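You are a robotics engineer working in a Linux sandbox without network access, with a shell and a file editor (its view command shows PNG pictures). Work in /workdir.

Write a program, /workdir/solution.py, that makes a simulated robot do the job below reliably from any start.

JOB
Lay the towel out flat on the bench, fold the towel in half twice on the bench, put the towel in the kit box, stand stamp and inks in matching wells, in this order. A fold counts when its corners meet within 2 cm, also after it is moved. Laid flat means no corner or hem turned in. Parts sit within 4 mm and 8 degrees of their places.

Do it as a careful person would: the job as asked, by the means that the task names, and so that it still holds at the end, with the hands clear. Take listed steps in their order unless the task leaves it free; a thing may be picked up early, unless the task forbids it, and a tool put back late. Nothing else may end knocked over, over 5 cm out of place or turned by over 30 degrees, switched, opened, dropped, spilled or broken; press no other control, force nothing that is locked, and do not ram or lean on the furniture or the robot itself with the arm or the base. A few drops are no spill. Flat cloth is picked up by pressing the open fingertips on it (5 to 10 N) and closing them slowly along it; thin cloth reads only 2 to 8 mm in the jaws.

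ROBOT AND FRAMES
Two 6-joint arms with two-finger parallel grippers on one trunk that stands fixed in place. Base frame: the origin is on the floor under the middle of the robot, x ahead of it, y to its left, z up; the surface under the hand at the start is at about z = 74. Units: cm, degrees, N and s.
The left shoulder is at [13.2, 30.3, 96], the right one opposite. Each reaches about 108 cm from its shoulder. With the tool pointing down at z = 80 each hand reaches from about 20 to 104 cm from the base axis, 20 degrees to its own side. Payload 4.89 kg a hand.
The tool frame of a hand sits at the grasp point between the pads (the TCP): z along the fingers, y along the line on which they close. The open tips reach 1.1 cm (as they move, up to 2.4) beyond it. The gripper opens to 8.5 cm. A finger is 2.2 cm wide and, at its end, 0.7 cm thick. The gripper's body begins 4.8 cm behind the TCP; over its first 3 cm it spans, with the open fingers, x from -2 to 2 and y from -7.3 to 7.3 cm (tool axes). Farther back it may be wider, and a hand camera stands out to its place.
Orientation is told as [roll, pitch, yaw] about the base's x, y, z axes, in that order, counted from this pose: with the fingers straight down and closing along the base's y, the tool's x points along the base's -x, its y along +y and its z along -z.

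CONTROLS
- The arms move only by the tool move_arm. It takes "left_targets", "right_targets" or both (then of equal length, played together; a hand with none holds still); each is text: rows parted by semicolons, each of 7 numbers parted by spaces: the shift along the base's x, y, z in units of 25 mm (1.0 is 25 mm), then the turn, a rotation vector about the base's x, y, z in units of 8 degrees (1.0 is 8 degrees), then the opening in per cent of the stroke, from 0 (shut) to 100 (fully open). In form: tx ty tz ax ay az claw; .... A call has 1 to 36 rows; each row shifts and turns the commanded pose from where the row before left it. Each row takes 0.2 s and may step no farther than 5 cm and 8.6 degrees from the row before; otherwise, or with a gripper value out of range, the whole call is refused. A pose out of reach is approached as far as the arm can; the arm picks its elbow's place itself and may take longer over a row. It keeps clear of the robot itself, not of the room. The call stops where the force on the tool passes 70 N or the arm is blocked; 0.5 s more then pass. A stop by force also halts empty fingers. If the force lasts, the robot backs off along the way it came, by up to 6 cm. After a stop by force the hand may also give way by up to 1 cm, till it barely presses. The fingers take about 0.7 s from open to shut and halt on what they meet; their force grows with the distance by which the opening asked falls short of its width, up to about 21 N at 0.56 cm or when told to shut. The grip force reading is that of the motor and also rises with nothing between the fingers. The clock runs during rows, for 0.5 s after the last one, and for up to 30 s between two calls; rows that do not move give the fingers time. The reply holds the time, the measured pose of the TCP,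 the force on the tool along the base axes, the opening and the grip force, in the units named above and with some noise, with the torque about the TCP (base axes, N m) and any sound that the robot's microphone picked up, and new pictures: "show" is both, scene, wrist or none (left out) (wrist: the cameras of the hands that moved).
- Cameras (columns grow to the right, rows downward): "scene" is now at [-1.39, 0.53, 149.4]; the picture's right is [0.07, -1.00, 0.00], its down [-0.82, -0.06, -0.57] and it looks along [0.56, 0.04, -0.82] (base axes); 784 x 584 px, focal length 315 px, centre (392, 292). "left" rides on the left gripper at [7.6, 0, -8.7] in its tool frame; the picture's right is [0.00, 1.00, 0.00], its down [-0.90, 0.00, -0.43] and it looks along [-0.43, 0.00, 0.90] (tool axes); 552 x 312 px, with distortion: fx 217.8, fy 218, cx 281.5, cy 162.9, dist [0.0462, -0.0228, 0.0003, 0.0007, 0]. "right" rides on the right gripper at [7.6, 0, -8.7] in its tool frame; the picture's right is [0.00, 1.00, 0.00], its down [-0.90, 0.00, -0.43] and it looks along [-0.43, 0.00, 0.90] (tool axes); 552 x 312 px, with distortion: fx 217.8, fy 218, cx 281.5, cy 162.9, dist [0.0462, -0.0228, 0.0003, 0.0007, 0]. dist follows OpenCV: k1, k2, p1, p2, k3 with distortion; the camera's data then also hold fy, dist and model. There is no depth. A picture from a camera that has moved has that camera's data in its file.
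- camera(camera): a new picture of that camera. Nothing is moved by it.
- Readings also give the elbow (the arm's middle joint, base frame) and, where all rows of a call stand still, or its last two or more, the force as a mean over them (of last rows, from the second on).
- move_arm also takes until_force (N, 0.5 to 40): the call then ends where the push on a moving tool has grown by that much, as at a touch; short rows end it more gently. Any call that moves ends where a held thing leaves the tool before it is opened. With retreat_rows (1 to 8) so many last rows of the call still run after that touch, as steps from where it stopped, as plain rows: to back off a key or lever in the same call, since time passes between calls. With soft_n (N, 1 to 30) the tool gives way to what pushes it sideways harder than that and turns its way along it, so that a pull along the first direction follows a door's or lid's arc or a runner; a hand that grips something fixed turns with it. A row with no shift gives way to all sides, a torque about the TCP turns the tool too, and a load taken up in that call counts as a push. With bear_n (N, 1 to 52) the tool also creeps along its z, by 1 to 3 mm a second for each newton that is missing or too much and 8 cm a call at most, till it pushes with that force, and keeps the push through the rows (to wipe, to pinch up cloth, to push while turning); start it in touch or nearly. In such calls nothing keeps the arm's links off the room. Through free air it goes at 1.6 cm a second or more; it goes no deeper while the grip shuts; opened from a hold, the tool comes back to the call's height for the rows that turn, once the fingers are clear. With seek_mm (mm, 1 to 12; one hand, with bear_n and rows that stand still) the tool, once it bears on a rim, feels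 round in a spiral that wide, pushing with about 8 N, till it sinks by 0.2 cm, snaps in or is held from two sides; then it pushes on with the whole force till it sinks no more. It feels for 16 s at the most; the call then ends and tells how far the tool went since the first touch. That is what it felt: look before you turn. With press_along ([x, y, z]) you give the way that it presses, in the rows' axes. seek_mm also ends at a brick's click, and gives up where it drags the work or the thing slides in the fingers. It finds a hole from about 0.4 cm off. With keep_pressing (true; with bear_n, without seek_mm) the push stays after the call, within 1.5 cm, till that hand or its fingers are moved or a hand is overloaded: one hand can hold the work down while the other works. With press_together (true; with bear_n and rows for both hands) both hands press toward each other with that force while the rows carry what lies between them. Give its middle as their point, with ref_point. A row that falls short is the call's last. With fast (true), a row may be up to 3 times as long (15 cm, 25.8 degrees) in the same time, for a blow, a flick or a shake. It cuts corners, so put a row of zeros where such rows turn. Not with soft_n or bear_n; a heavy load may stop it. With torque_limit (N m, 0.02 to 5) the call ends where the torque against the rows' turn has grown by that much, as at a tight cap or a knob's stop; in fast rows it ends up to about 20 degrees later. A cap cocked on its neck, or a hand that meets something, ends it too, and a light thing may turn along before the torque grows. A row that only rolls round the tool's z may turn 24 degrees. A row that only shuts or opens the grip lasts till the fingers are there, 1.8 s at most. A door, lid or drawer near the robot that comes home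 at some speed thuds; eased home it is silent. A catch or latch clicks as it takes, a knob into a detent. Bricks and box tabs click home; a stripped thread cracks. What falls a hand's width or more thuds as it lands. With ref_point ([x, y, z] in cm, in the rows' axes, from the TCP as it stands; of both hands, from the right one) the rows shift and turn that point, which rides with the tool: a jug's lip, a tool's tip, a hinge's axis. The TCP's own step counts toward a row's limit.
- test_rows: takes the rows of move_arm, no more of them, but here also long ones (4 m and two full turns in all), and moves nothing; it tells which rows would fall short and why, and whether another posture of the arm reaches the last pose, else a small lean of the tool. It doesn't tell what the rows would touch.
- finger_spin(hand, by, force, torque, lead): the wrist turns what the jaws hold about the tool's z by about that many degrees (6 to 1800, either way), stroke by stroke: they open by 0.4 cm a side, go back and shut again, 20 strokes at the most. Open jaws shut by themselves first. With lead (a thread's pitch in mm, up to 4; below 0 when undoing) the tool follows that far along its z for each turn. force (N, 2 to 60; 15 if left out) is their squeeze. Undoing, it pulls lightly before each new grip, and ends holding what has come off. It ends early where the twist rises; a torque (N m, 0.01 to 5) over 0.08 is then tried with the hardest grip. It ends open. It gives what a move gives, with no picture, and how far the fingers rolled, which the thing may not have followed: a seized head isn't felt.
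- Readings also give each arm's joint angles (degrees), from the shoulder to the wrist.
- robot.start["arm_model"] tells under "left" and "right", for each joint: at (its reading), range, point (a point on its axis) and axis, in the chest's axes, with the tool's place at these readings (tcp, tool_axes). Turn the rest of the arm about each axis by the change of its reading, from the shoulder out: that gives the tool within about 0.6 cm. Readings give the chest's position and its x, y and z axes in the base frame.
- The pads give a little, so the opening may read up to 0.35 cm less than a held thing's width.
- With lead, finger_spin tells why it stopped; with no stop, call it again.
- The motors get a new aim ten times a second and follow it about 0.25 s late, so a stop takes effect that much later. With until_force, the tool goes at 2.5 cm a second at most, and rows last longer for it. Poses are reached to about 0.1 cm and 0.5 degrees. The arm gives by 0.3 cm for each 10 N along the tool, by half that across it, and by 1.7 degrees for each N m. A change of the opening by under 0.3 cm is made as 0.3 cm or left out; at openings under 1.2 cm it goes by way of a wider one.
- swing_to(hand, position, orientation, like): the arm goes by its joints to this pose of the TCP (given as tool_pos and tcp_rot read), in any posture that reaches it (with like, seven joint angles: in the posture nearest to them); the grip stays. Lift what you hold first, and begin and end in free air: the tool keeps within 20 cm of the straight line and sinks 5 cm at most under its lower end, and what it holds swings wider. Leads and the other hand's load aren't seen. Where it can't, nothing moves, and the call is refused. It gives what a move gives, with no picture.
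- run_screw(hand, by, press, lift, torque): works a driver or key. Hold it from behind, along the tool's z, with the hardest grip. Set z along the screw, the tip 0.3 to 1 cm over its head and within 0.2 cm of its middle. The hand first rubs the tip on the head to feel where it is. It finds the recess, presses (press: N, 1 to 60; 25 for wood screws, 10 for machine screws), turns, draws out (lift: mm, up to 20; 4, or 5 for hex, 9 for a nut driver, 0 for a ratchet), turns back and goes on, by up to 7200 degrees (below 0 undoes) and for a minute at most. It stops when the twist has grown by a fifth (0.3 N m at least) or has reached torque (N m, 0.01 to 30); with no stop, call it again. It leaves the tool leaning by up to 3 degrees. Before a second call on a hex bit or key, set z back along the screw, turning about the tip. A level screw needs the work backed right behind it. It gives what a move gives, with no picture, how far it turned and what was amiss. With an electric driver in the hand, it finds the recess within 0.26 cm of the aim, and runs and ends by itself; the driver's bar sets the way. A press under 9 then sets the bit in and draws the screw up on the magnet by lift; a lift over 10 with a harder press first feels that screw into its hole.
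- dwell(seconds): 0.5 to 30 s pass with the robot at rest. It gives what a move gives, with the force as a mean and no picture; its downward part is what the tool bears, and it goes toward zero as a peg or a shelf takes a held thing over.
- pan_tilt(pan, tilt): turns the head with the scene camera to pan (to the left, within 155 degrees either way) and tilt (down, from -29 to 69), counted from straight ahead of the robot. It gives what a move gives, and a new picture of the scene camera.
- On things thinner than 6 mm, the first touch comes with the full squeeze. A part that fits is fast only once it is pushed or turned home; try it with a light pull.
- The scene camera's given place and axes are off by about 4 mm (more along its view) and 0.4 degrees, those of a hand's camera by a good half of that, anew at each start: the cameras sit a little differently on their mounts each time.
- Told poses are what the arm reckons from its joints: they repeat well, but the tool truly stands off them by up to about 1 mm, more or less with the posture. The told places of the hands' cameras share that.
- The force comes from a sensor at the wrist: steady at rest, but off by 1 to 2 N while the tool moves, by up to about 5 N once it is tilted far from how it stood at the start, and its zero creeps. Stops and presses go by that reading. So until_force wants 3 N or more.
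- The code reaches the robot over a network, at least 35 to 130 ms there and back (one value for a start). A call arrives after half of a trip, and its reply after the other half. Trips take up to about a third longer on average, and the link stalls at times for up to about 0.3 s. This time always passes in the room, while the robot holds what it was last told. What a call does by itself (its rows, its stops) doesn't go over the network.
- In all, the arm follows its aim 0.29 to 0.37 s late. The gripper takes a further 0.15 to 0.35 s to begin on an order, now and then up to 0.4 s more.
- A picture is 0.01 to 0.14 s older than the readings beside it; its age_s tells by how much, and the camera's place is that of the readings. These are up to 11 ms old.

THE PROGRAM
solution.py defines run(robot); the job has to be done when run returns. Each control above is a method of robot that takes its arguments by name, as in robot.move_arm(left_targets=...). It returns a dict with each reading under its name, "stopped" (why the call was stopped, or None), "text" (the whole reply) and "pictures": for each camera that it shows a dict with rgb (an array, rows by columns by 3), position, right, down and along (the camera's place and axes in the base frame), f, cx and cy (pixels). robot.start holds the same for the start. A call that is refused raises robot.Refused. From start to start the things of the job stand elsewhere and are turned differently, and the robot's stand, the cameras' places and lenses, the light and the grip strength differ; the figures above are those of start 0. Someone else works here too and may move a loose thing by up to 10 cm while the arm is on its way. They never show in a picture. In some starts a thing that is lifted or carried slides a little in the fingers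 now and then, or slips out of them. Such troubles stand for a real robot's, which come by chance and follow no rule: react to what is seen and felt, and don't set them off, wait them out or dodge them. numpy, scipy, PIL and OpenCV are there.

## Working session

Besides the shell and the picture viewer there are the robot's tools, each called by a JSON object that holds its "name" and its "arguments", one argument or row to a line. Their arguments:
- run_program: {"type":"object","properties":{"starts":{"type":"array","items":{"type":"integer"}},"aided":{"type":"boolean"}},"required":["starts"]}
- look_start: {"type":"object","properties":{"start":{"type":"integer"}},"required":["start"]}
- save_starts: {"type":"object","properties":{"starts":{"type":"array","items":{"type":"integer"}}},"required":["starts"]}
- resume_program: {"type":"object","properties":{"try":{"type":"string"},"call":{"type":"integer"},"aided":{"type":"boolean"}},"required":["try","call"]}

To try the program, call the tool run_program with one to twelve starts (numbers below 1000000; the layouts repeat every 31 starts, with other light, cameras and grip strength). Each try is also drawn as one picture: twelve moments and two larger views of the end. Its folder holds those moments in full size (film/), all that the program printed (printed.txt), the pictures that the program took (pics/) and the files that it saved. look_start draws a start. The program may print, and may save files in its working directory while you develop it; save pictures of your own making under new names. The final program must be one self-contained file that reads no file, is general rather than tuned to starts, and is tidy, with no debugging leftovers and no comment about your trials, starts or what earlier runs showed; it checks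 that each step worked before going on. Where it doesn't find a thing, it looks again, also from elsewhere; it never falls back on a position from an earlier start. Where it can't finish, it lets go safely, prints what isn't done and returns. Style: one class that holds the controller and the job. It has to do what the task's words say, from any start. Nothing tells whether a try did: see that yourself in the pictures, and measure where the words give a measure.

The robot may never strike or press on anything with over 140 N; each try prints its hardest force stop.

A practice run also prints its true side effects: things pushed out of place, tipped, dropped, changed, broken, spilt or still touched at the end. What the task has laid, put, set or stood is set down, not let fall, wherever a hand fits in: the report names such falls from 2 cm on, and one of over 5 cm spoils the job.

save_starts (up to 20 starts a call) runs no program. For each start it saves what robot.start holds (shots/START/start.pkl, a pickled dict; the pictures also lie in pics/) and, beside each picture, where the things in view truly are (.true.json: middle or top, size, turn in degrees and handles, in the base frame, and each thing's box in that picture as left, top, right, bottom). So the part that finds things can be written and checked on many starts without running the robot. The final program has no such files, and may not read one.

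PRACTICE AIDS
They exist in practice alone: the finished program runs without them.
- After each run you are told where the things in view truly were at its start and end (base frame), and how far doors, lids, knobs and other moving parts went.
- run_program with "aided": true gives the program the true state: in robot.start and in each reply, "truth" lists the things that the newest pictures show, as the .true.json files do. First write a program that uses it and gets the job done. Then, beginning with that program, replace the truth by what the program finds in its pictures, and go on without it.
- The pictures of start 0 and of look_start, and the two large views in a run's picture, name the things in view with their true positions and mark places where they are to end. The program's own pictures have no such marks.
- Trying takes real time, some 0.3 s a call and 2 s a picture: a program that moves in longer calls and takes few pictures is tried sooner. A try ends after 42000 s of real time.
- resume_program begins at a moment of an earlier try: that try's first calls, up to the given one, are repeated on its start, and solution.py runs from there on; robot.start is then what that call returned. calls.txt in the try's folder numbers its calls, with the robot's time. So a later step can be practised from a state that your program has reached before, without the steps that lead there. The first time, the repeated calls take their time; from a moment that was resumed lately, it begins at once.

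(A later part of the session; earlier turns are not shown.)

View /workdir/tmp/a.png

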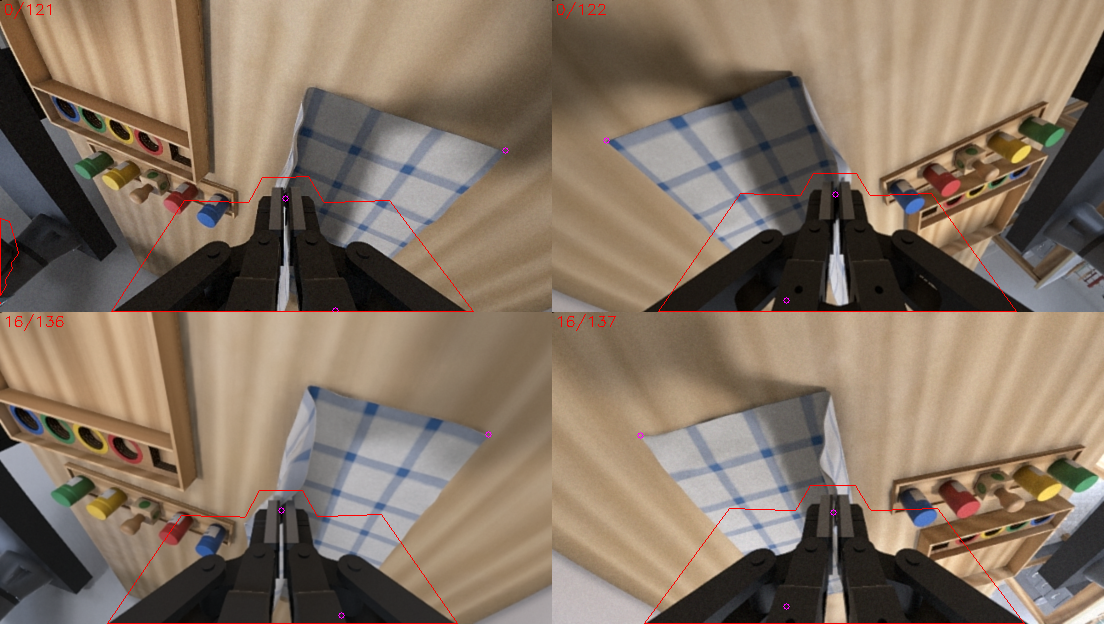

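```bash
cd /workdir; cat > tmp/e1.py <<'EOF'
import sys; sys.path.insert(0,'dev')
from ed import *
sub('60_fold.py','''                peek = (16 if self.turn_of(self.at(place, 0, yaw)).apply(CAMERA_MOUNT)[:2] @ ahead > 0 else 0) * ahead
''','')
sub('60_fold.py','''np.interp(share, [0.1, 0.55], [grip.pose[3], yaw]),
                                       last[4:6] if share > 0.6 else peek)''','''yaw if share > 0.6 else yaw + (1 - share) * (grip.pose[3] - yaw),
                                       last[4:6] * (share > 0.6))''')
sub('00_head.py','FOLD_FALL = ((0.78, 9.3)','FOLD_FALL = ((0.68, 11.0), (0.78, 9.3)')
sub('20_see.py','(half + 4.2, short + 3.2), (half + 4.2, 9)','(3.0 + 1.28 * half, short + 4.5 - 0.3 * half), (half + 4.2, 9)')
EOF
python3 tmp/e1.py; dev/build.sh dev/harness.py dev/gaps.py dev/x.py;python3 tmp/fake.py 0 4 16 17 22 26 29 2>&1 | tail -20
```

```text
0 [82.  5.] 0.0 756 3.5 [[-1, 24, 7, -10.6], 100, 100, 100, 100, [1, 21, 21, 0.1], 'hangs over', 100, 100, 100, 100, [-1, 21, 21, -15.1], 'hangs over'] True
4 [70. 34.] 0.0 761 3.8 [[-1, 24, 0, -10.6], 100, 100, 100, 100, [1, 21, 12, 0.1], 'hangs over', 100, 100, 100, 100, [-1, 21, 12, -15.1], 'hangs over'] True
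16 [87.  7.] 0.0 698 10.8 [[-1, 24, 0, -10.6], 100, 100, 100, 100, [1, 21, 19, 0.1], 'hangs over', 100, 100, 100, 100, [-1, 21, 6, -15.1], 'hangs over'] True
17 [84. 28.] -5.0 812 7.1 [[-1, 24, 0, -10.6], 100, 100, 100, 100, [1, 15, 12, 0.1], 'hangs over', 100, 100, 100, 100, [-1, 21, 21, -15.1], 'hangs over'] True
22 [78. 52.] -30.0 922 2.7 [[-1, 20, 14, -10.6], 100, 100, 100, 100, [1, 2, -1, 0.1], 'hangs over', 100, 100, 100, 100, [-1, 21, 21, -15.1], 'hangs over'] False
26 [77. 26.] -15.0 796 3.9 [[-1, 24, 0, -10.6], 100, 100, 100, 100, [1, 19, 21, 0.1], 'hangs over', 100, 100, 100, 100, [-1, 21, 21, -15.1], 'hangs over'] True
29 [70. -5.] 0.0 747 6.7 [[-1, 24, 0, -10.6], 100, 100, 100, 100, [1, 21, 17, 0.1], 'hangs over', 100, 100, 100, 100, [-1, 21, 17, -15.1], 'hangs over'] True
```

{"name": "run_program", "arguments": {
  "starts": [0,1,3,4,7,9,12,16,17,22,26,29],
  "aided": true
}}

```text
start 0: the program ran to its end; ended at 684 s after 221 calls; force stops 0; side effects: none; picture: runs/043_start0/film.png
truly, at the start (base frame, cm): towel middle [58.6, 82.1, 76.2], its own corners [[53.9, 94.4, 74.1], [63.9, 83.2, 74.1], [48.6, 74.0, 74.4], [61.6, 92.4, 74.1]], 18% lying open; bench top [67.3, 15.5, 74.0], turned -90.0 degrees; kit box top [43.8, 23.8, 74.5], turned -90.0 degrees; dot stamp middle [47.8, -0.6, 77.6], turned -175.0 degrees; red ink pot middle [54.4, -0.1, 76.9], turned -85.0 degrees; yellow ink pot middle [41.2, -1.1, 76.9], turned -85.0 degrees; green ink pot middle [34.6, -1.6, 76.9], turned -85.0 degrees; blue ink pot middle [60.9, 0.5, 76.9], turned -85.0 degrees; ink tray middle [47.8, -0.6, 74.5], turned -85.0 degrees; kit box middle [43.8, 20.5, 75.8], turned -90.0 degrees
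truly, at the end (base frame, cm): towel middle [83.1, 0.7, 74.2], its own corners [[65.5, -21.6, 74.1], [67.4, 22.9, 75.0], [97.2, 24.2, 74.1], [95.8, -23.2, 74.1]], 92% lying open; bench top [67.3, 15.5, 74.0], turned -90.0 degrees; kit box top [43.8, 23.8, 74.5], turned -90.0 degrees; dot stamp middle [47.8, -0.6, 77.6], turned -175.0 degrees; red ink pot middle [54.4, -0.1, 76.9], turned -85.0 degrees; yellow ink pot middle [41.2, -1.1, 76.9], turned -85.0 degrees; green ink pot middle [34.6, -1.6, 76.9], turned -85.0 degrees; blue ink pot middle [60.9, 0.5, 76.9], turned -85.0 degrees; yellow t-shirt middle [62.0, -42.5, 76.2], its own corners (two of the hem, then the upper outer ends) [[56.9, -44.8, 74.3], [62.4, -41.9, 74.2], [65.2, -48.7, 74.1], [57.6, -31.0, 74.1]], the middle of its top edge [66.5, -39.0, 74.2], 22% lying open; kit box middle [43.8, 20.5, 75.8], turned -90.0 degrees; ink tray middle [47.8, -0.6, 74.5], turned -85.0 degrees
EXC <run_path>.Late

start 1: the program ran to its end; ended at 571 s after 223 calls; force stops 0; side effects: none; picture: runs/043_start1/film.png
truly, at the start (base frame, cm): towel middle [75.6, 25.4, 76.8], its own corners [[71.7, 38.5, 74.1], [82.8, 27.7, 74.1], [62.9, 14.8, 74.1], [74.1, 34.4, 78.4]], 15% lying open; bench top [82.3, -29.5, 74.0], turned -90.0 degrees; kit box top [58.8, -21.2, 74.5], turned -90.0 degrees; dot stamp middle [59.9, -47.3, 77.6], turned -177.0 degrees; red ink pot middle [66.5, -47.0, 76.9], turned -87.0 degrees; yellow ink pot middle [53.4, -47.7, 76.9], turned -87.0 degrees; green ink pot middle [46.8, -48.0, 76.9], turned -87.0 degrees; blue ink pot middle [73.1, -46.6, 76.9], turned -87.0 degrees; ink tray middle [59.9, -47.3, 74.5], turned -87.0 degrees; kit box middle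 [58.8, -24.5, 75.8], turned -90.0 degrees
truly, at the end (base frame, cm): towel middle [68.6, 18.6, 74.2], its own corners [[85.9, 42.2, 74.4], [83.6, -3.5, 74.1], [51.8, -2.5, 75.3], [52.5, 40.8, 74.9]], 98% lying open; kit box top [58.4, -23.2, 74.5], turned -88.0 degrees; dot stamp middle [59.9, -47.3, 77.6], turned -177.0 degrees; red ink pot middle [66.5, -47.0, 76.9], turned -87.0 degrees; yellow ink pot middle [53.4, -47.7, 76.9], turned -87.0 degrees; green ink pot middle [46.8, -48.0, 76.9], turned -87.0 degrees; blue ink pot middle [73.1, -46.6, 76.9], turned -87.0 degrees; kit box middle [58.5, -26.5, 75.8], turned -88.0 degrees
EXC <run_path>.Late

start 3: the program ran to its end; ended at 516 s after 218 calls; force stops 0; side effects: none; picture: runs/043_start3/film.png
truly, at the start (base frame, cm): towel middle [79.0, 38.4, 76.7], its own corners [[74.9, 51.4, 74.1], [85.2, 40.2, 74.1], [67.4, 31.9, 74.1], [78.8, 51.9, 77.3]], 17% lying open; bench top [82.3, -19.5, 74.0], turned -90.0 degrees; kit box top [58.8, -11.2, 74.5], turned -90.0 degrees; dot stamp middle [59.2, -36.7, 77.8], turned 178.0 degrees; red ink pot middle [67.3, -35.8, 76.9], turned -55.0 degrees; yellow ink pot middle [53.2, -38.3, 76.9], turned -82.0 degrees; green ink pot middle [46.7, -39.2, 76.9], turned -82.0 degrees; blue ink pot middle [72.8, -35.6, 76.9], turned -82.0 degrees; ink tray middle [59.8, -37.4, 74.5], turned -82.0 degrees; kit box middle [58.8, -14.5, 75.8], turned -90.0 degrees
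truly, at the end (base frame, cm): towel middle [54.6, -11.1, 75.5], its own corners [[66.4, -3.4, 74.6], [64.7, -2.7, 75.9], [64.9, -2.7, 75.8], [64.8, -3.4, 74.8]], 24% lying open; bench top [82.3, -19.5, 74.0], turned -90.0 degrees; kit box top [58.8, -11.2, 74.5], turned -90.0 degrees; dot stamp middle [59.2, -36.7, 77.8], turned 178.0 degrees; red ink pot middle [67.3, -35.8, 76.9], turned -55.0 degrees; yellow ink pot middle [53.2, -38.3, 76.9], turned -82.0 degrees; green ink pot middle [46.7, -39.2, 76.9], turned -82.0 degrees; blue ink pot middle [72.8, -35.6, 76.9], turned -82.0 degrees; kit box middle [58.8, -14.5, 75.8], turned -90.0 degrees; ink tray middle [59.8, -37.4, 74.5], turned -82.0 degrees
EXC <run_path>.Late

start 4: the program ran to its end; ended at 523 s after 203 calls; force stops 0; side effects: none; picture: runs/043_start4/film.png
truly, at the start (base frame, cm): towel middle [75.1, 41.6, 76.3], its own corners [[68.3, 52.7, 74.1], [80.9, 44.3, 74.1], [68.9, 32.4, 74.1], [69.4, 52.3, 74.3]], 17% lying open; bench top [87.3, -14.5, 74.0], turned -90.0 degrees; kit box top [63.8, -6.2, 74.5], turned -90.0 degrees; dot stamp middle [68.7, -31.5, 77.6], turned -172.0 degrees; red ink pot middle [75.2, -30.6, 76.9], turned -82.0 degrees; yellow ink pot middle [62.2, -32.4, 76.9], turned -82.0 degrees; green ink pot middle [55.6, -33.3, 76.9], turned -82.0 degrees; blue ink pot middle [81.8, -29.7, 76.9], turned -82.0 degrees; ink tray middle [68.7, -31.5, 74.5], turned -82.0 degrees; kit box middle [63.8, -9.5, 75.8], turned -90.0 degrees
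truly, at the end (base frame, cm): towel middle [69.8, 33.8, 74.2], its own corners [[87.6, 57.1, 74.1], [84.8, 10.2, 75.5], [52.2, 11.3, 75.4], [54.6, 56.0, 74.1]], 97% lying open; bench top [87.3, -14.5, 74.0], turned -90.0 degrees; kit box top [63.8, -6.2, 74.5], turned -90.0 degrees; dot stamp middle [68.7, -31.5, 77.6], turned -172.0 degrees; red ink pot middle [75.2, -30.6, 76.9], turned -82.0 degrees; yellow ink pot middle [62.2, -32.4, 76.9], turned -82.0 degrees; green ink pot middle [55.6, -33.3, 76.9], turned -82.0 degrees; blue ink pot middle [81.8, -29.7, 76.9], turned -82.0 degrees; kit box middle [63.8, -9.5, 75.8], turned -90.0 degrees
EXC <run_path>.Late

start 7: the program ran to its end; ended at 536 s after 216 calls; force stops 0; side effects: none; picture: runs/043_start7/film.png
truly, at the start (base frame, cm): towel middle [60.6, 33.3, 76.6], its own corners [[58.7, 46.6, 74.1], [66.7, 32.7, 74.1], [50.8, 26.0, 74.1], [65.0, 42.7, 76.1]], 16% lying open; bench top [77.3, -24.5, 74.0], turned -90.0 degrees; kit box top [53.8, -16.2, 74.5], turned -90.0 degrees; dot stamp middle [56.8, -43.5, 77.6], turned -176.0 degrees; red ink pot middle [63.4, -43.1, 76.9], turned -86.0 degrees; yellow ink pot middle [50.3, -44.0, 76.9], turned -86.0 degrees; green ink pot middle [43.7, -44.4, 76.9], turned -86.0 degrees; blue ink pot middle [70.0, -42.6, 76.9], turned -86.0 degrees; ink tray middle [56.8, -43.5, 74.5], turned -86.0 degrees; kit box middle [53.8, -19.5, 75.8], turned -90.0 degrees; yellow t-shirt middle [72.0, -82.5, 76.2], its own corners (two of the hem, then the upper outer ends) [[67.0, -84.8, 74.3], [72.4, -81.9, 74.2], [75.3, -88.7, 74.1], [67.6, -71.0, 74.1]], the middle of its top edge [76.6, -79.0, 74.2], 22% lying open
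truly, at the end (base frame, cm): towel middle [50.4, -16.4, 75.0], its own corners [[61.9, -8.2, 74.6], [59.9, -9.2, 76.4], [62.0, -9.0, 76.0], [61.9, -9.0, 74.8]], 24% lying open; bench top [77.3, -24.5, 74.0], turned -90.0 degrees; kit box top [53.8, -16.8, 74.5], turned -91.0 degrees; dot stamp middle [56.8, -43.5, 77.6], turned -176.0 degrees; red ink pot middle [63.4, -43.1, 76.9], turned -86.0 degrees; yellow ink pot middle [50.3, -44.0, 76.9], turned -86.0 degrees; green ink pot middle [43.7, -44.4, 76.9], turned -86.0 degrees; blue ink pot middle [70.0, -42.6, 76.9], turned -86.0 degrees; kit box middle [53.8, -20.1, 75.8], turned -91.0 degrees; ink tray middle [56.8, -43.5, 74.5], turned -86.0 degrees
EXC <run_path>.Late

start 9: the program ran to its end; ended at 523 s after 207 calls; force stops 0; side effects: none; picture: runs/043_start9/film.png
truly, at the start (base frame, cm): towel middle [85.5, 32.2, 76.3], its own corners [[83.5, 45.6, 74.1], [91.1, 31.8, 74.1], [71.7, 26.9, 74.1], [89.0, 45.1, 74.7]], 20% lying open; bench top [92.3, -29.5, 74.0], turned -90.0 degrees; kit box top [68.8, -21.2, 74.5], turned -90.0 degrees; dot stamp middle [72.2, -46.4, 77.6], turned -174.0 degrees; red ink pot middle [78.7, -45.6, 76.9], turned -84.0 degrees; yellow ink pot middle [65.6, -47.1, 76.9], turned -84.0 degrees; green ink pot middle [59.1, -47.8, 76.9], turned -84.0 degrees; blue ink pot middle [85.3, -44.9, 76.9], turned -84.0 degrees; kit box middle [68.8, -24.5, 75.8], turned -90.0 degrees; ink tray middle [72.2, -46.4, 74.5], turned -84.0 degrees
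truly, at the end (base frame, cm): towel middle [72.7, 20.2, 74.1], its own corners [[58.0, -5.0, 74.1], [53.3, 41.0, 75.5], [87.1, 46.0, 74.2], [90.3, 0.2, 74.1]], 99% lying open; bench top [92.3, -29.5, 74.0], turned -90.0 degrees; yellow ink pot middle [65.6, -47.1, 76.9], turned -84.0 degrees; green ink pot middle [59.1, -47.8, 76.9], turned -84.0 degrees
EXC <run_path>.Late

start 12: the program ran to its end; ended at 507 s after 223 calls; force stops 0; side effects: none; picture: runs/043_start12/film.png
truly, at the start (base frame, cm): towel middle [57.1, 67.9, 76.3], its own corners [[51.2, 80.2, 74.1], [62.8, 69.7, 74.1], [49.2, 58.2, 74.5], [58.3, 79.4, 75.4]], 19% lying open; bench top [62.3, 10.5, 74.0], turned -90.0 degrees; kit box top [38.8, 18.8, 74.5], turned -90.0 degrees; dot stamp middle [40.7, -8.0, 77.6], turned -177.0 degrees; red ink pot middle [47.3, -7.6, 76.9], turned -87.0 degrees; yellow ink pot middle [34.1, -8.3, 76.9], turned -87.0 degrees; green ink pot middle [27.5, -8.6, 76.9], turned -87.0 degrees; blue ink pot middle [53.9, -7.3, 76.9], turned -87.0 degrees; kit box middle [38.8, 15.5, 75.8], turned -90.0 degrees; ink tray middle [40.7, -8.0, 74.5], turned -87.0 degrees
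truly, at the end (base frame, cm): towel middle [36.8, 17.9, 75.1], its own corners [[48.7, 25.1, 74.8], [48.6, 24.6, 74.9], [47.8, 24.1, 76.7], [48.6, 25.0, 74.6]], 24% lying open; bench top [62.3, 10.5, 74.0], turned -90.0 degrees; kit box top [38.8, 18.8, 74.5], turned -90.0 degrees; dot stamp middle [40.7, -8.0, 77.6], turned -177.0 degrees; red ink pot middle [47.3, -7.6, 76.9], turned -87.0 degrees; yellow ink pot middle [34.1, -8.3, 76.9], turned -87.0 degrees; green ink pot middle [27.5, -8.6, 76.9], turned -87.0 degrees; blue ink pot middle [53.9, -7.3, 76.9], turned -87.0 degrees; kit box middle [38.8, 15.5, 75.8], turned -90.0 degrees; yellow t-shirt middle [57.0, -47.5, 76.2], its own corners (two of the hem, then the upper outer ends) [[51.9, -49.8, 74.3], [57.4, -46.9, 74.2], [60.2, -53.7, 74.1], [52.6, -36.0, 74.1]], the middle of its top edge [61.5, -44.0, 74.2], 22% lying open; ink tray middle [40.7, -8.0, 74.5], turned -87.0 degrees
EXC <run_path>.Late

start 16: the program ran to its end; ended at 502 s after 162 calls; force stops 0; side effects: none; picture: runs/043_start16/film.png
truly, at the start (base frame, cm): towel middle [68.4, 85.1, 77.0], its own corners [[62.0, 96.3, 74.1], [74.4, 87.3, 74.1], [59.4, 74.8, 74.1], [69.8, 95.5, 79.1]], 14% lying open; bench top [72.3, 20.5, 74.0], turned -90.0 degrees; kit box top [48.8, 28.8, 74.5], turned -90.0 degrees; dot stamp middle [53.6, 0.7, 77.6], turned 176.0 degrees; red ink pot middle [60.2, 0.2, 76.9], turned -94.0 degrees; yellow ink pot middle [47.0, 1.2, 76.9], turned -94.0 degrees; green ink pot middle [40.4, 1.6, 76.9], turned -94.0 degrees; blue ink pot middle [66.8, -0.2, 76.9], turned -94.0 degrees; ink tray middle [53.6, 0.7, 74.5], turned -94.0 degrees; kit box middle [48.8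, 25.5, 75.8], turned -90.0 degrees
truly, at the end (base frame, cm): towel middle [88.6, 3.5, 74.1], its own corners [[72.8, 27.3, 74.1], [70.4, -16.7, 76.4], [103.7, -21.4, 74.9], [105.4, 24.5, 75.5]], 98% lying open; bench top [72.3, 20.5, 74.0], turned -90.0 degrees; kit box top [48.8, 28.8, 74.5], turned -90.0 degrees; dot stamp middle [53.6, 0.7, 77.6], turned 176.0 degrees; red ink pot middle [60.2, 0.2, 76.9], turned -94.0 degrees; yellow ink pot middle [47.0, 1.2, 76.9], turned -94.0 degrees; green ink pot middle [40.4, 1.6, 76.9], turned -94.0 degrees; blue ink pot middle [66.8, -0.2, 76.9], turned -94.0 degrees
EXC <run_path>.Late

start 17: the program ran to its end; ended at 533 s after 218 calls; force stops 0; side effects: none; picture: runs/043_start17/film.png
truly, at the start (base frame, cm): towel middle [94.3, 36.6, 76.5], its own corners [[89.0, 48.9, 74.2], [100.1, 38.1, 74.1], [84.3, 32.8, 74.1], [95.1, 47.9, 77.5]], 19% lying open; bench top [102.3, -19.5, 74.0], turned -90.0 degrees; kit box top [78.8, -11.2, 74.5], turned -90.0 degrees; dot stamp middle [82.3, -36.9, 77.6], turned 173.0 degrees; red ink pot middle [88.9, -37.7, 76.9], turned -97.0 degrees; yellow ink pot middle [75.8, -36.0, 76.9], turned -97.0 degrees; green ink pot middle [69.3, -35.2, 76.9], turned -97.0 degrees; blue ink pot middle [95.2, -37.4, 76.9], turned -163.0 degrees; ink tray middle [82.3, -36.9, 74.5], turned -97.0 degrees; kit box middle [78.8, -14.5, 75.8], turned -90.0 degrees
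truly, at the end (base frame, cm): towel middle [79.6, -10.5, 75.2], its own corners [[89.3, -16.2, 75.6], [90.7, -17.3, 76.0], [92.7, -15.8, 76.3], [89.2, -17.7, 76.1]], 25% lying open; bench top [102.3, -19.5, 74.0], turned -90.0 degrees; kit box top [78.8, -11.2, 74.5], turned -90.0 degrees; dot stamp middle [82.3, -36.9, 77.6], turned 173.0 degrees; red ink pot middle [88.9, -37.7, 76.9], turned -97.0 degrees; yellow ink pot middle [75.8, -36.0, 76.9], turned -97.0 degrees; green ink pot middle [69.3, -35.2, 76.9], turned -97.0 degrees; blue ink pot middle [95.2, -37.4, 76.9], turned -163.0 degrees; kit box middle [78.8, -14.5, 75.8], turned -90.0 degrees; ink tray middle [82.3, -36.9, 74.5], turned -97.0 degrees
EXC <run_path>.Late

start 22: the program ran to its end; ended at 525 s after 216 calls; force stops 0; side effects: none; picture: runs/043_start22/film.png
truly, at the start (base frame, cm): towel middle [74.1, 66.5, 76.9], its own corners [[65.5, 76.5, 74.1], [79.3, 69.9, 74.2], [66.8, 53.8, 74.1], [70.6, 76.8, 79.0]], 16% lying open; bench top [77.3, 10.5, 74.0], turned -90.0 degrees; kit box top [53.8, 18.8, 74.5], turned -90.0 degrees; dot stamp middle [54.7, -8.7, 77.6], turned 175.0 degrees; red ink pot middle [61.3, -9.2, 76.9], turned -95.0 degrees; yellow ink pot middle [48.2, -8.1, 76.9], turned -95.0 degrees; green ink pot middle [41.6, -7.6, 76.9], turned -95.0 degrees; blue ink pot middle [66.9, -8.7, 76.9], turned -12.0 degrees; ink tray middle [54.7, -8.7, 74.5], turned -95.0 degrees; kit box middle [53.8, 15.5, 75.8], turned -90.0 degrees
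truly, at the end (base frame, cm): towel middle [90.7, -2.5, 74.2], its own corners [[72.3, -24.1, 75.3], [74.7, 21.2, 74.3], [108.2, 17.9, 74.1], [105.8, -26.2, 75.7]], 98% lying open; bench top [77.3, 10.5, 74.0], turned -90.0 degrees; kit box top [53.8, 18.8, 74.5], turned -90.0 degrees; dot stamp middle [54.7, -8.7, 77.6], turned 175.0 degrees; red ink pot middle [61.3, -9.2, 76.9], turned -95.0 degrees; yellow ink pot middle [48.2, -8.1, 76.9], turned -95.0 degrees; green ink pot middle [41.6, -7.6, 76.9], turned -95.0 degrees; blue ink pot middle [66.9, -8.7, 76.9], turned -12.0 degrees; kit box middle [53.8, 15.5, 75.8], turned -90.0 degrees; ink tray middle [54.7, -8.7, 74.5], turned -95.0 degrees; yellow t-shirt middle [72.0, -47.5, 76.2], its own corners (two of the hem, then the upper outer ends) [[66.9, -49.8, 74.3], [72.4, -46.9, 74.2], [75.2, -53.7, 74.1], [67.6, -36.0, 74.1]], the middle of its top edge [76.5, -44.0, 74.2], 22% lying open
EXC <run_path>.Late

start 26: the program ran to its end; ended at 525 s after 170 calls; force stops 0; side effects: none; picture: runs/043_start26/film.png
truly, at the start (base frame, cm): towel middle [58.1, 37.4, 76.6], its own corners [[52.1, 49.3, 74.1], [64.3, 38.7, 74.1], [48.5, 27.5, 74.1], [56.6, 47.9, 75.9]], 17% lying open; bench top [72.3, -19.5, 74.0], turned -90.0 degrees; kit box top [48.8, -11.2, 74.5], turned -90.0 degrees; dot stamp middle [50.6, -39.1, 77.6], turned 180.0 degrees; red ink pot middle [57.2, -39.1, 76.9], turned -90.0 degrees; yellow ink pot middle [43.7, -40.0, 76.9], turned 153.0 degrees; green ink pot middle [37.4, -39.0, 76.9], turned -90.0 degrees; blue ink pot middle [63.8, -39.1, 76.9], turned -90.0 degrees; ink tray middle [50.6, -39.1, 74.5], turned -90.0 degrees; kit box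 middle [48.8, -14.5, 75.8], turned -90.0 degrees; yellow t-shirt middle [67.0, -77.5, 76.2], its own corners (two of the hem, then the upper outer ends) [[61.9, -79.8, 74.3], [67.4, -76.9, 74.2], [70.2, -83.7, 74.1], [62.6, -66.0, 74.1]], the middle of its top edge [71.5, -74.0, 74.2], 22% lying open
truly, at the end (base frame, cm): towel middle [76.5, 25.4, 74.3], its own corners [[54.9, 7.7, 74.1], [68.9, 49.4, 74.1], [96.7, 46.0, 74.1], [88.1, -0.3, 74.1]], 91% lying open; bench top [72.3, -19.5, 74.0], turned -90.0 degrees; kit box top [48.8, -11.2, 74.5], turned -90.0 degrees; dot stamp middle [50.6, -39.1, 77.6], turned 180.0 degrees; red ink pot middle [57.2, -39.1, 76.9], turned -90.0 degrees; yellow ink pot middle [43.7, -40.0, 76.9], turned 153.0 degrees; green ink pot middle [37.4, -39.0, 76.9], turned -90.0 degrees; blue ink pot middle [63.8, -39.1, 76.9], turned -90.0 degrees; kit box middle [48.8, -14.5, 75.8], turned -90.0 degrees
EXC <run_path>.Late

start 29: the program ran to its end; ended at 539 s after 176 calls; force stops 0; side effects: none; picture: runs/043_start29/film.png
truly, at the start (base frame, cm): towel middle [75.5, 8.5, 76.5], its own corners [[66.1, 18.9, 74.1], [80.6, 13.0, 74.1], [66.6, -3.4, 74.1], [73.0, 19.3, 76.6]], 18% lying open; bench top [87.3, -54.5, 74.0], turned -90.0 degrees; kit box top [63.8, -46.2, 74.5], turned -90.0 degrees; dot stamp middle [68.6, -71.1, 77.6], turned -175.0 degrees; red ink pot middle [76.4, -71.1, 76.9], turned -84.0 degrees; yellow ink pot middle [62.0, -71.6, 76.9], turned -85.0 degrees; green ink pot middle [55.4, -72.2, 76.9], turned -85.0 degrees; blue ink pot middle [81.7, -70.1, 76.9], turned -85.0 degrees; kit box middle [63.8, -49.5, 75.8], turned -90.0 degrees; ink tray middle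 [68.6, -71.1, 74.5], turned -85.0 degrees
truly, at the end (base frame, cm): towel middle [69.7, -6.9, 74.2], its own corners [[56.5, 17.4, 74.7], [56.9, -26.3, 77.1], [85.2, -31.4, 74.9], [87.0, 15.6, 74.1]], 89% lying open; kit box middle [63.8, -49.5, 75.8], turned -90.0 degrees
EXC <run_path>.Late
```

```bash
cd /workdir; python3 dev/gs.py 043; python3 dev/f1.py 043
```

```text
043_start0 
043_start1 
043_start3 
  FLAT 98 225 side -1 w0.2,0.28 f1.hold@119 3.9/3.2 w0.17,0.28 f1.rel@123 2.6/0.3 f1.br@130 1.8/0.3 f1.br@134 1.7/0.4 f1.see@139 1.7/0.4 f2.see@150 1.7/0.4 w0.45 f2.hold@158 7.7 w0.45 f2.rel@162 5.9 f2.br@169 5.9 f2.br@175 1.4 bx.see@181 1.4 w0.36 bx.see@196 1.5 w0.92 bx.hold@205 2.4 w0.92 bx.rel@209 2.3 bx.see@214 2.3 ERR 214 the towel hangs over the wall of the box
043_start4 
043_start7 
  FLAT 98 244 side -1 w0.16,0.23 f1.hold@119 3.4/3.0 w0.16,0.23 f1.rel@123 2.5/0.9 f1.br@130 1.7/0.7 f1.br@134 1.5/0.8 f1.see@139 1.5/0.8 f2.see@147 1.5/0.8 w0.74 f2.hold@156 5.7 w0.43 f2.rel@160 2.6 f2.br@167 2.1 f2.br@173 2.0 bx.see@179 2.0 w0.35 bx.see@194 2.0 w0.97 bx.hold@203 2.8 w0.82 bx.rel@207 2.9 bx.see@212 2.9 ERR 212 the towel hangs over the wall of the box
043_start9 
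043_start12 
  FLAT 107 232 side -1 w0.24,0.16 f1.hold@128 3.2/3.1 w0.24,0.16 f1.rel@132 0.3/2.3 f1.br@139 0.2/1.3 f1.br@143 0.2/1.3 f1.see@145 0.2/1.3 f2.see@153 0.2/1.3 w0.32 f2.hold@162 7.1 w0.27 f2.rel@166 1.8 f2.br@173 1.8 f2.br@179 1.8 bx.see@185 1.8 w0.35 bx.see@200 1.8 w0.57 bx.hold@210 2.4 w0.41 bx.rel@214 2.4 bx.see@219 2.4 ERR 219 the towel hangs over the wall of the box
043_start16 
043_start17 
  FLAT 115 284 side -1 w0.23,0.57 f1.hold@136 3.9/4.0 w0.23,0.23 f1.rel@140 2.5/2.3 f1.br@147 2.4/1.8 f1.br@151 2.4/2.0 f1.see@156 2.4/2.0 f2.see@164 2.4/2.0 w0.29 f2.hold@173 11.0 w0.29 f2.rel@177 10.3 f2.br@183 10.3 f2.br@189 10.3 bx.see@195 10.3 w0.81 bx.hold@205 4.0 w0.81 bx.rel@209 4.0 bx.see@214 4.0 ERR 214 the towel hangs over the wall of the box
043_start22 
043_start26 
043_start29 
  3 119 l  0.2 z 1.5 T  0.2, 0.9,2.4  1.7, 2.4,0.3  1.6, 2.3,0.3  1.6, 2.3,0.3  B  1.8, 2.8,0.3  1.8, 2.7,0.3  1.8, 2.7,0.2  1.7, 2.6,0.2  1.7, 2.6,0.1  gap 0.3
  3 119 r 0.28 z 1.0 T -0.4, 0.9,2.1  0.4, 1.5,1.1  1.6, 2.6,0.5  1.9, 2.9,0.9  B  2.2, 2.1,0.0  2.6, 2.3,0.0  2.6, 2.3,0.0  3.3, 2.8,0.0  3.3, 2.8,0.0  gap 1.4
  7 119 l 0.16 z 1.4 T  0.2, 0.9,2.3  1.5, 1.7,0.8  2.1, 1.7,0.0  2.2, 1.7,0.0  B  1.8, 1.9,0.0  1.8, 1.9,0.0  1.8, 2.1,0.0  1.7, 2.3,0.0  1.7, 2.3,0.0  gap 0.8
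  7 119 r 0.23 z 1.0 T -0.3, 1.1,2.0  0.1, 1.7,1.1  1.1, 2.5,0.4  1.5, 2.9,0.7  B  2.2, 1.9,0.0  2.3, 2.0,0.0  2.3, 2.0,0.0  2.7, 2.4,0.0  2.7, 2.4,0.0  gap 1.3
 12 128 l 0.24 z 0.6 T  0.5, 0.1,1.6  1.1, 0.7,1.3  1.8, 1.5,1.0  1.8, 1.5,1.0  B  2.3, 1.9,0.0  2.4, 2.0,0.0  2.5, 2.0,0.0  2.5, 2.0,0.0  2.5, 2.0,0.0  gap 0.9
 12 128 r 0.16 z 1.2 T  0.6, 0.4,2.2  2.0, 2.1,0.3  2.1, 2.1,0.2  2.1, 2.1,0.2  B  2.2, 2.1,0.0  2.1, 2.1,0.0  2.1, 2.1,0.0  2.1, 2.1,0.0  2.1, 2.0,0.0  gap 0.1
 17 136 l 0.23 z 1.4 T  0.2, 0.6,2.4  0.9, 1.3,1.2  1.2, 0.3,0.9  1.0, 0.2,1.1  B  2.2, 2.8,0.0  2.3, 2.9,0.0  2.1, 2.8,0.0  1.9, 1.7,0.0  2.0, 1.6,0.0  gap 1.7
 17 136 r 0.57 z 0.4 T  0.9,-0.6,1.6  2.2, 0.5,1.0  4.6, 2.0,1.0  4.6, 2.0,1.0  B  2.0, 2.9,0.0  2.0, 2.8,0.0  2.7, 2.8,0.0  5.1, 4.2,0.0  5.3, 4.1,0.0  gap 2.2
```

```bash
cd /workdir; cat dev/seq.py; for s in 0 4 16 26; do echo == $s; grep "^>>" runs/043_start$s/log.txt | grep -v "CORN\|SCOOP\|@site" | cut -c4-135 | sed 's/  */ /g; s/ Z .*//' | head -48; done
```

```text
# seq.py RUN first last : sheet of top views with the action that followed
import sys,glob,re,cv2,numpy as np
T=[]
for spec in sys.argv[1:]:
    run,a,b=(spec.split(':')+['0','9999'])[:3] if spec.count(':')==0 else spec.split(':')
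    acts={}; n=None
    for l in open(f'runs/{run}/log.txt'):
        w=l.split()
        if l.startswith('>> SEEN'): n=int(w[2]); acts[n]=[]
        elif n and l.startswith('>> pinch'):
            acts[n].append(' '.join(f'{h}{x} d{np.linalg.norm(np.array(v.split(),float)):.0f}' for h,x,v in re.findall(r'([lr]) w ([\d.]+) c\d \[([^\]]*)\]',l)))
        elif n and l.startswith('>>') and w[1] not in('GAP','BOX','w','CORN','scan','SCOOP','spread'): acts[n].append(' '.join(x for x in w[1:] if x not in('done','at') and not x.isdigit())[:36])
    for n in acts:
        if int(a)<=n<=int(b):
            im=cv2.resize(cv2.imread(f'runs/{run}/v{n:03d}.png')[20:-20],(250,222),interpolation=cv2.INTER_AREA)
            for i,s in enumerate([f'{run[9:]}/{n}']+acts[n][:4]): cv2.putText(im,s,(2,11+12*i),0,.4,(0,0,0) if i else (0,0,255))
            T.append(im)
c=7; T+=[T[0]*0]*(-len(T)%c); cv2.imwrite('tmp/a.png',np.vstack([np.hstack(T[i:i+c]) for i in range(0,len(T),c)]))
== 0
SEEN 11 area 20 true 0.18 [17. 29.2 13.4 20. ] [4.7 0.4 3.2 0.3] 3.0
pinch 17 l w 0.32 c2 [ 0.1 0.5 -0.1] lean 2 sl 0 sw 0
trail done 25
SEEN 29 area 40 true 0.4 [ 23.2 34803.4 34805.8 15.7] [ 0.1 4.2 34807.5 9.2] 39.3
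pinch 37 l w 0.2 c0 [2.6 0.9 0.1] lean 2 sl 60 sw 0 r w 0.2 c2 [-1.2 2.3 1.4] lean 2 sl 60 sw 0
span 56.4
spread FAILED at 40 stopped in row 13 (left hand): the held thing left the tool; the commanded pose is now the
put_down done 45
SEEN 48 area 18 true 0.18 [31.3 16.9 13.9 15.9] [1.3 6. 0.2 0.9] 2.4
pinch 54 l w 0.0 c0 [ 2.6 1.3 -1.2] lean 18 sl 0 sw 0
pinch 64 l w 0.2 c0 [0.1 0.1 0.6] lean 16 sl 0 sw 0
trail done 70
SEEN 74 area 30 true 0.3 [144.6 36. 24.9 154.3] [121.3 0. 6.1 0.2] 5.2
pinch 82 l w 0.2 c2 [ 0.1 -0.8 2.3] lean 2 sl 60 sw 0 r w 0.85 c0 [ 0.4 -0.4 1.2] lean 2 sl 60 sw 0
span 54.0
spread 90 side 1 way -1
SEEN 94 area 51 true 0.52 [28.6 52.6 26.9 18.4] [1.4 0.1 0.9 0.3] 4.1
pinch 102 l w 0.23 c1 [ 0. 1.2 -0.4] lean 18 sl 60 sw 15 r w 0.16 c0 [ 0.1 -0.8 0.6] lean 2 sl 60 sw 0
span 41.9
spread 110 side 1 way -1
SEEN 112 area 89 true 0.88 [31. 46.7 30.5 47.4] [0.8 1.4 0.3 0.8] 1.0
SEEN 123 area 89 true 0.88 [31.1 46.6 30.6 47.1] [0.7 1. 0.3 0.6] 0.7
SEEN 149 area 89 true 0.88 [31.2 46.5 30.5 47.2] [0.7 1. 0.2 0.6] 0.7
pinch 157 l w 0.23 c2 [-0.7 3.1 -0.5] lean 10 sl 48 sw 0 r w 0.32 c3 [-0.1 -3.1 -1.1] lean 10 sl 47 sw 0
span 41.6
spread 165 side 1 way -1
SEEN 167 area 90 true 0.89 [31. 47.3 30.4 47.5] [0.6 0.5 1.9 0.6] 1.6
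SEEN 178 area 89 true 0.89 [30.9 46.9 30.5 47.3] [0.5 0.4 0.3 0.6] 0.5
SEEN 205 area 89 true 0.89 [30.8 47. 30.6 47.2] [0.5 0.3 0.4 0.6] 0.4
pinch 213 l w 0.23 c1 [ 0.1 1. -0.1] lean 10 sl 43 sw 0 r w 0.2 c0 [0.1 0.7 1.1] lean 2 sl 43 sw 0
span 41.5
spread 221 side 1 way -1
== 4
SEEN 11 area 18 true 0.17 [14. 32.6 13.2 19.8] [0.2 3.7 4.2 1.3] 2.3
pinch 17 l w 0.32 c3 [0.1 0.6 1.7] lean 2 sl 0 sw 0
trail done 23
SEEN 25 area 37 true 0.37 [38.4 18.2 44.7 19.6] [3.2 0.2 5. 2.5] 2.6
pinch 33 l w 0.28 c2 [-5.8 -7.3 -1. ] lean 2 sl 32 sw 0 r w 0.24 c3 [0.8 2.2 1. ] lean 2 sl 60 sw 0
span 41.5
spread 41 side 1 way -1
SEEN 47 area 58 true 0.73 [54.8 33.6 28.1 36.5] [ 1.6 16.4 0.1 2.4] 5.6
pinch 55 l w 0.2 c2 [-4.5 -2.8 -0.7] lean 2 sl 46 sw 0 r w 0.28 c3 [ 0.2 -0.5 -0. ] lean 2 sl 60 sw 0
span 41.6
spread 64 side -1 way -1
SEEN 71 area 68 true 0.67 [40.3 17.9 39.3 76.7] [21.6 0.2 0.1 13.1] 11.9
pinch 79 l w 0.24 c1 [-1.9 0.5 -0.8] lean 2 sl 46 sw 0 r w 0.08 c0 [ 0.1 -0.5 -0.3] lean 36 sl 40 sw 0
pinch 89 r w 0.16 c0 [ 0.1 -0.6 1.3] lean 38 sl 40 sw 0
span 38.0
spread 97 side 1 way -1
SEEN 101 area 96 true 0.95 [33.4 45.4 34.2 47.4] [0.3 2.8 0.6 2.8] 2.2
SEEN 114 area 98 true 0.96 [33.4 45.8 34.4 47.3] [0.3 0.4 0.5 2.9] 2.0
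SEEN 114 area 96 true 0.96 [33.6 45.6 34.1 47.1] [0.2 0.7 0.3 3. ] 2.6
SEEN 132 area 99 true 0.98 [33.5 46.7 34.5 47. ] [0.2 0.4 0.1 1.2] 1.0
SEEN 132 area 98 true 0.98 [33.5 46.5 34.5 47.1] [0. 0.8 0.1 1.5] 1.5
SEEN 144 area 99 true 0.98 [33.5 46.8 34.7 47.2] [0.2 0.6 0.1 1.2] 1.1
SEEN 144 area 98 true 0.98 [33.5 46.4 34.5 47.2] [0.1 0.8 0. 1.5] 1.5
pinch 152 l w 0.2 c2 [-0. 0.2 0.4] lean 2 sl 49 sw 0 r w 0.16 c3 [ 0.2 -2.6 0.8] lean 24 sl 43 sw 0
span 42.4
spread FAILED at 155 the towel slipped from a hand
put_down done 160
SEEN 163 area 18 true 0.17 [15.6 14.6 17.2 24.6] [2.2 1.6 1.1 2.2] 1.6
pinch 169 l w 0.24 c3 [ 1.2 -3.9 1.1] lean 2 sl 0 sw 0
trail done 175
SEEN 177 area 37 true 0.37 [82.3 24.2 11.2 52.8] [34. 8.6 0.1 1.2] 9.2
pinch 185 l w 0.2 c3 [0.1 0.9 0.2] lean 2 sl 29 sw 0 r w 0.0 c2 [ 1.8 -2.2 -1.2] lean 10 sl 5 sw 30
pinch 195 r w 0.2 c2 [ 1.3 0.1 -1.1] lean 2 sl 5 sw 30
span 42.3
spread 203 side 1 way -1
== 16
SEEN 15 area 15 true 0.14 [39.9 53.5 13.1 78.1] [26.9 1.1 38.9 25.8] 6.3
pinch 21 l w 0.16 c2 [-0. 1. 1.2] lean 2 sl 0 sw 0
trail done 28
SEEN 32 area 43 true 0.42 [23.5 21.7 31.3 59.7] [6. 1.5 0.2 4.6] 3.4
pinch 40 l w 0.29 c3 [ 0.1 -1.2 -0. ] lean 2 sl 27 sw 0 r w 0.29 c2 [ 0.1 -1.1 2.7] lean 2 sl 60 sw 0
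span 41.1
spread 49 side -1 way -1
SEEN 51 area 95 true 0.94 [34.8 43.8 32.8 47.5] [0.6 1.6 0.1 3.2] 2.2
SEEN 68 area 95 true 0.95 [34.8 43.7 33.2 47.6] [0.5 1.5 0.2 3.2] 2.1
SEEN 68 area 95 true 0.95 [34.8 43.7 33. 47.5] [0.5 1.4 0.2 3.2] 2.2
SEEN 98 area 97 true 0.96 [34.5 45.3 33.3 47.5] [0.6 1.3 0.3 2.8] 1.9
SEEN 98 area 96 true 0.96 [34.6 45.2 33.1 47.5] [0.4 1.4 0.4 3. ] 2.0
SEEN 117 area 95 true 0.94 [34.1 45.3 33.2 46.6] [0.4 1.3 0.2 2.8] 2.0
SEEN 117 area 94 true 0.94 [34.1 44.8 33.1 46.9] [0.3 1.3 0.1 3. ] 2.1
pinch 125 l w 0.19 c0 [0. 0.3 0.6] lean 22 sl 49 sw 0 r w 0.26 c1 [ 0.3 1.5 -0.9] lean 14 sl 60 sw 0
span 41.0
spread 133 side 1 way -1
SEEN 135 area 98 true 0.97 [34. 45.5 34.2 48.2] [1.5 0.2 1.8 0.6] 1.3
SEEN 150 area 99 true 0.98 [34. 45.7 34.3 48.1] [1.6 0.1 0. 0.5] 1.1
SEEN 150 area 98 true 0.98 [33.8 46.2 34.3 47.3] [1.8 0. 1.9 0.4] 1.4
== 26
SEEN 11 area 19 true 0.17 [18.1 16.6 15.8 25.2] [2.2 1.9 0.8 2.3] 6.8
pinch 17 l w 0.14 c0 [ 0. -0.4 1.1] lean 2 sl 0 sw 0
trail done 23
SEEN 27 area 40 true 0.39 [19.2 79.1 36. 34.6] [ 2.5 6.7 17.5 0.1] 3.4
pinch 35 l w 0.14 c2 [0. 0.2 0.6] lean 2 sl 60 sw 0 r w 0.14 c0 [-0. 0.2 1.5] lean 2 sl 60 sw 0
span 55.2
spread 43 side -1 way -1
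SEEN 50 area 56 true 0.56 [25.1 55.6 26.6 25.4] [0.2 0.4 0.2 0.1] 4.5
pinch 58 l w 0.14 c1 [ 0. -0.4 0.7] lean 2 sl 43 sw 0 r w 0.22 c0 [-0.1 -1. 0. ] lean 2 sl 60 sw 0
span 41.7
spread 68 side 1 way -1
SEEN 73 area 93 true 0.91 [31.4 42.5 35.8 48.1] [2.2 0.3 1.8 0.7] 1.6
pinch 81 l w 0.22 c2 [ 0. -0.2 -0. ] lean 2 sl 52 sw 0 r w 0.14 c3 [-0. 0.5 0.1] lean 2 sl 41 sw 0
span 44.0
spread 91 side 1 way -1
SEEN 98 area 94 true 0.93 [32.1 43. 35. 48.3] [1.5 0.9 1. 1.3] 2.1
SEEN 115 area 95 true 0.93 [32.5 43.2 34.7 48.2] [1.4 0.8 0.7 1.2] 2.4
SEEN 115 area 94 true 0.93 [32.5 43.4 34.5 48.1] [1.5 0.5 0.7 1. ] 3.1
SEEN 152 area 95 true 0.93 [32.5 43.3 34.8 48.1] [1.4 0.9 0.7 1.3] 2.7
SEEN 152 area 94 true 0.93 [32.4 43.4 34.6 48.2] [1.5 0.6 0.7 1.2] 3.1
pinch 160 l w 0.14 c1 [ 0.1 -0.4 0.6] lean 2 sl 51 sw 0 r w 0.14 c0 [0.1 0.4 0.4] lean 10 sl 44 sw 0
span 41.1
spread 170 side 1 way -1
```

```bash
cd /workdir; rm -f tmp/a.png; python3 dev/seq.py 043_start0:90:300 043_start26:70:300 043_start29 043_start9 043_start1
```

```text
(no output)
```

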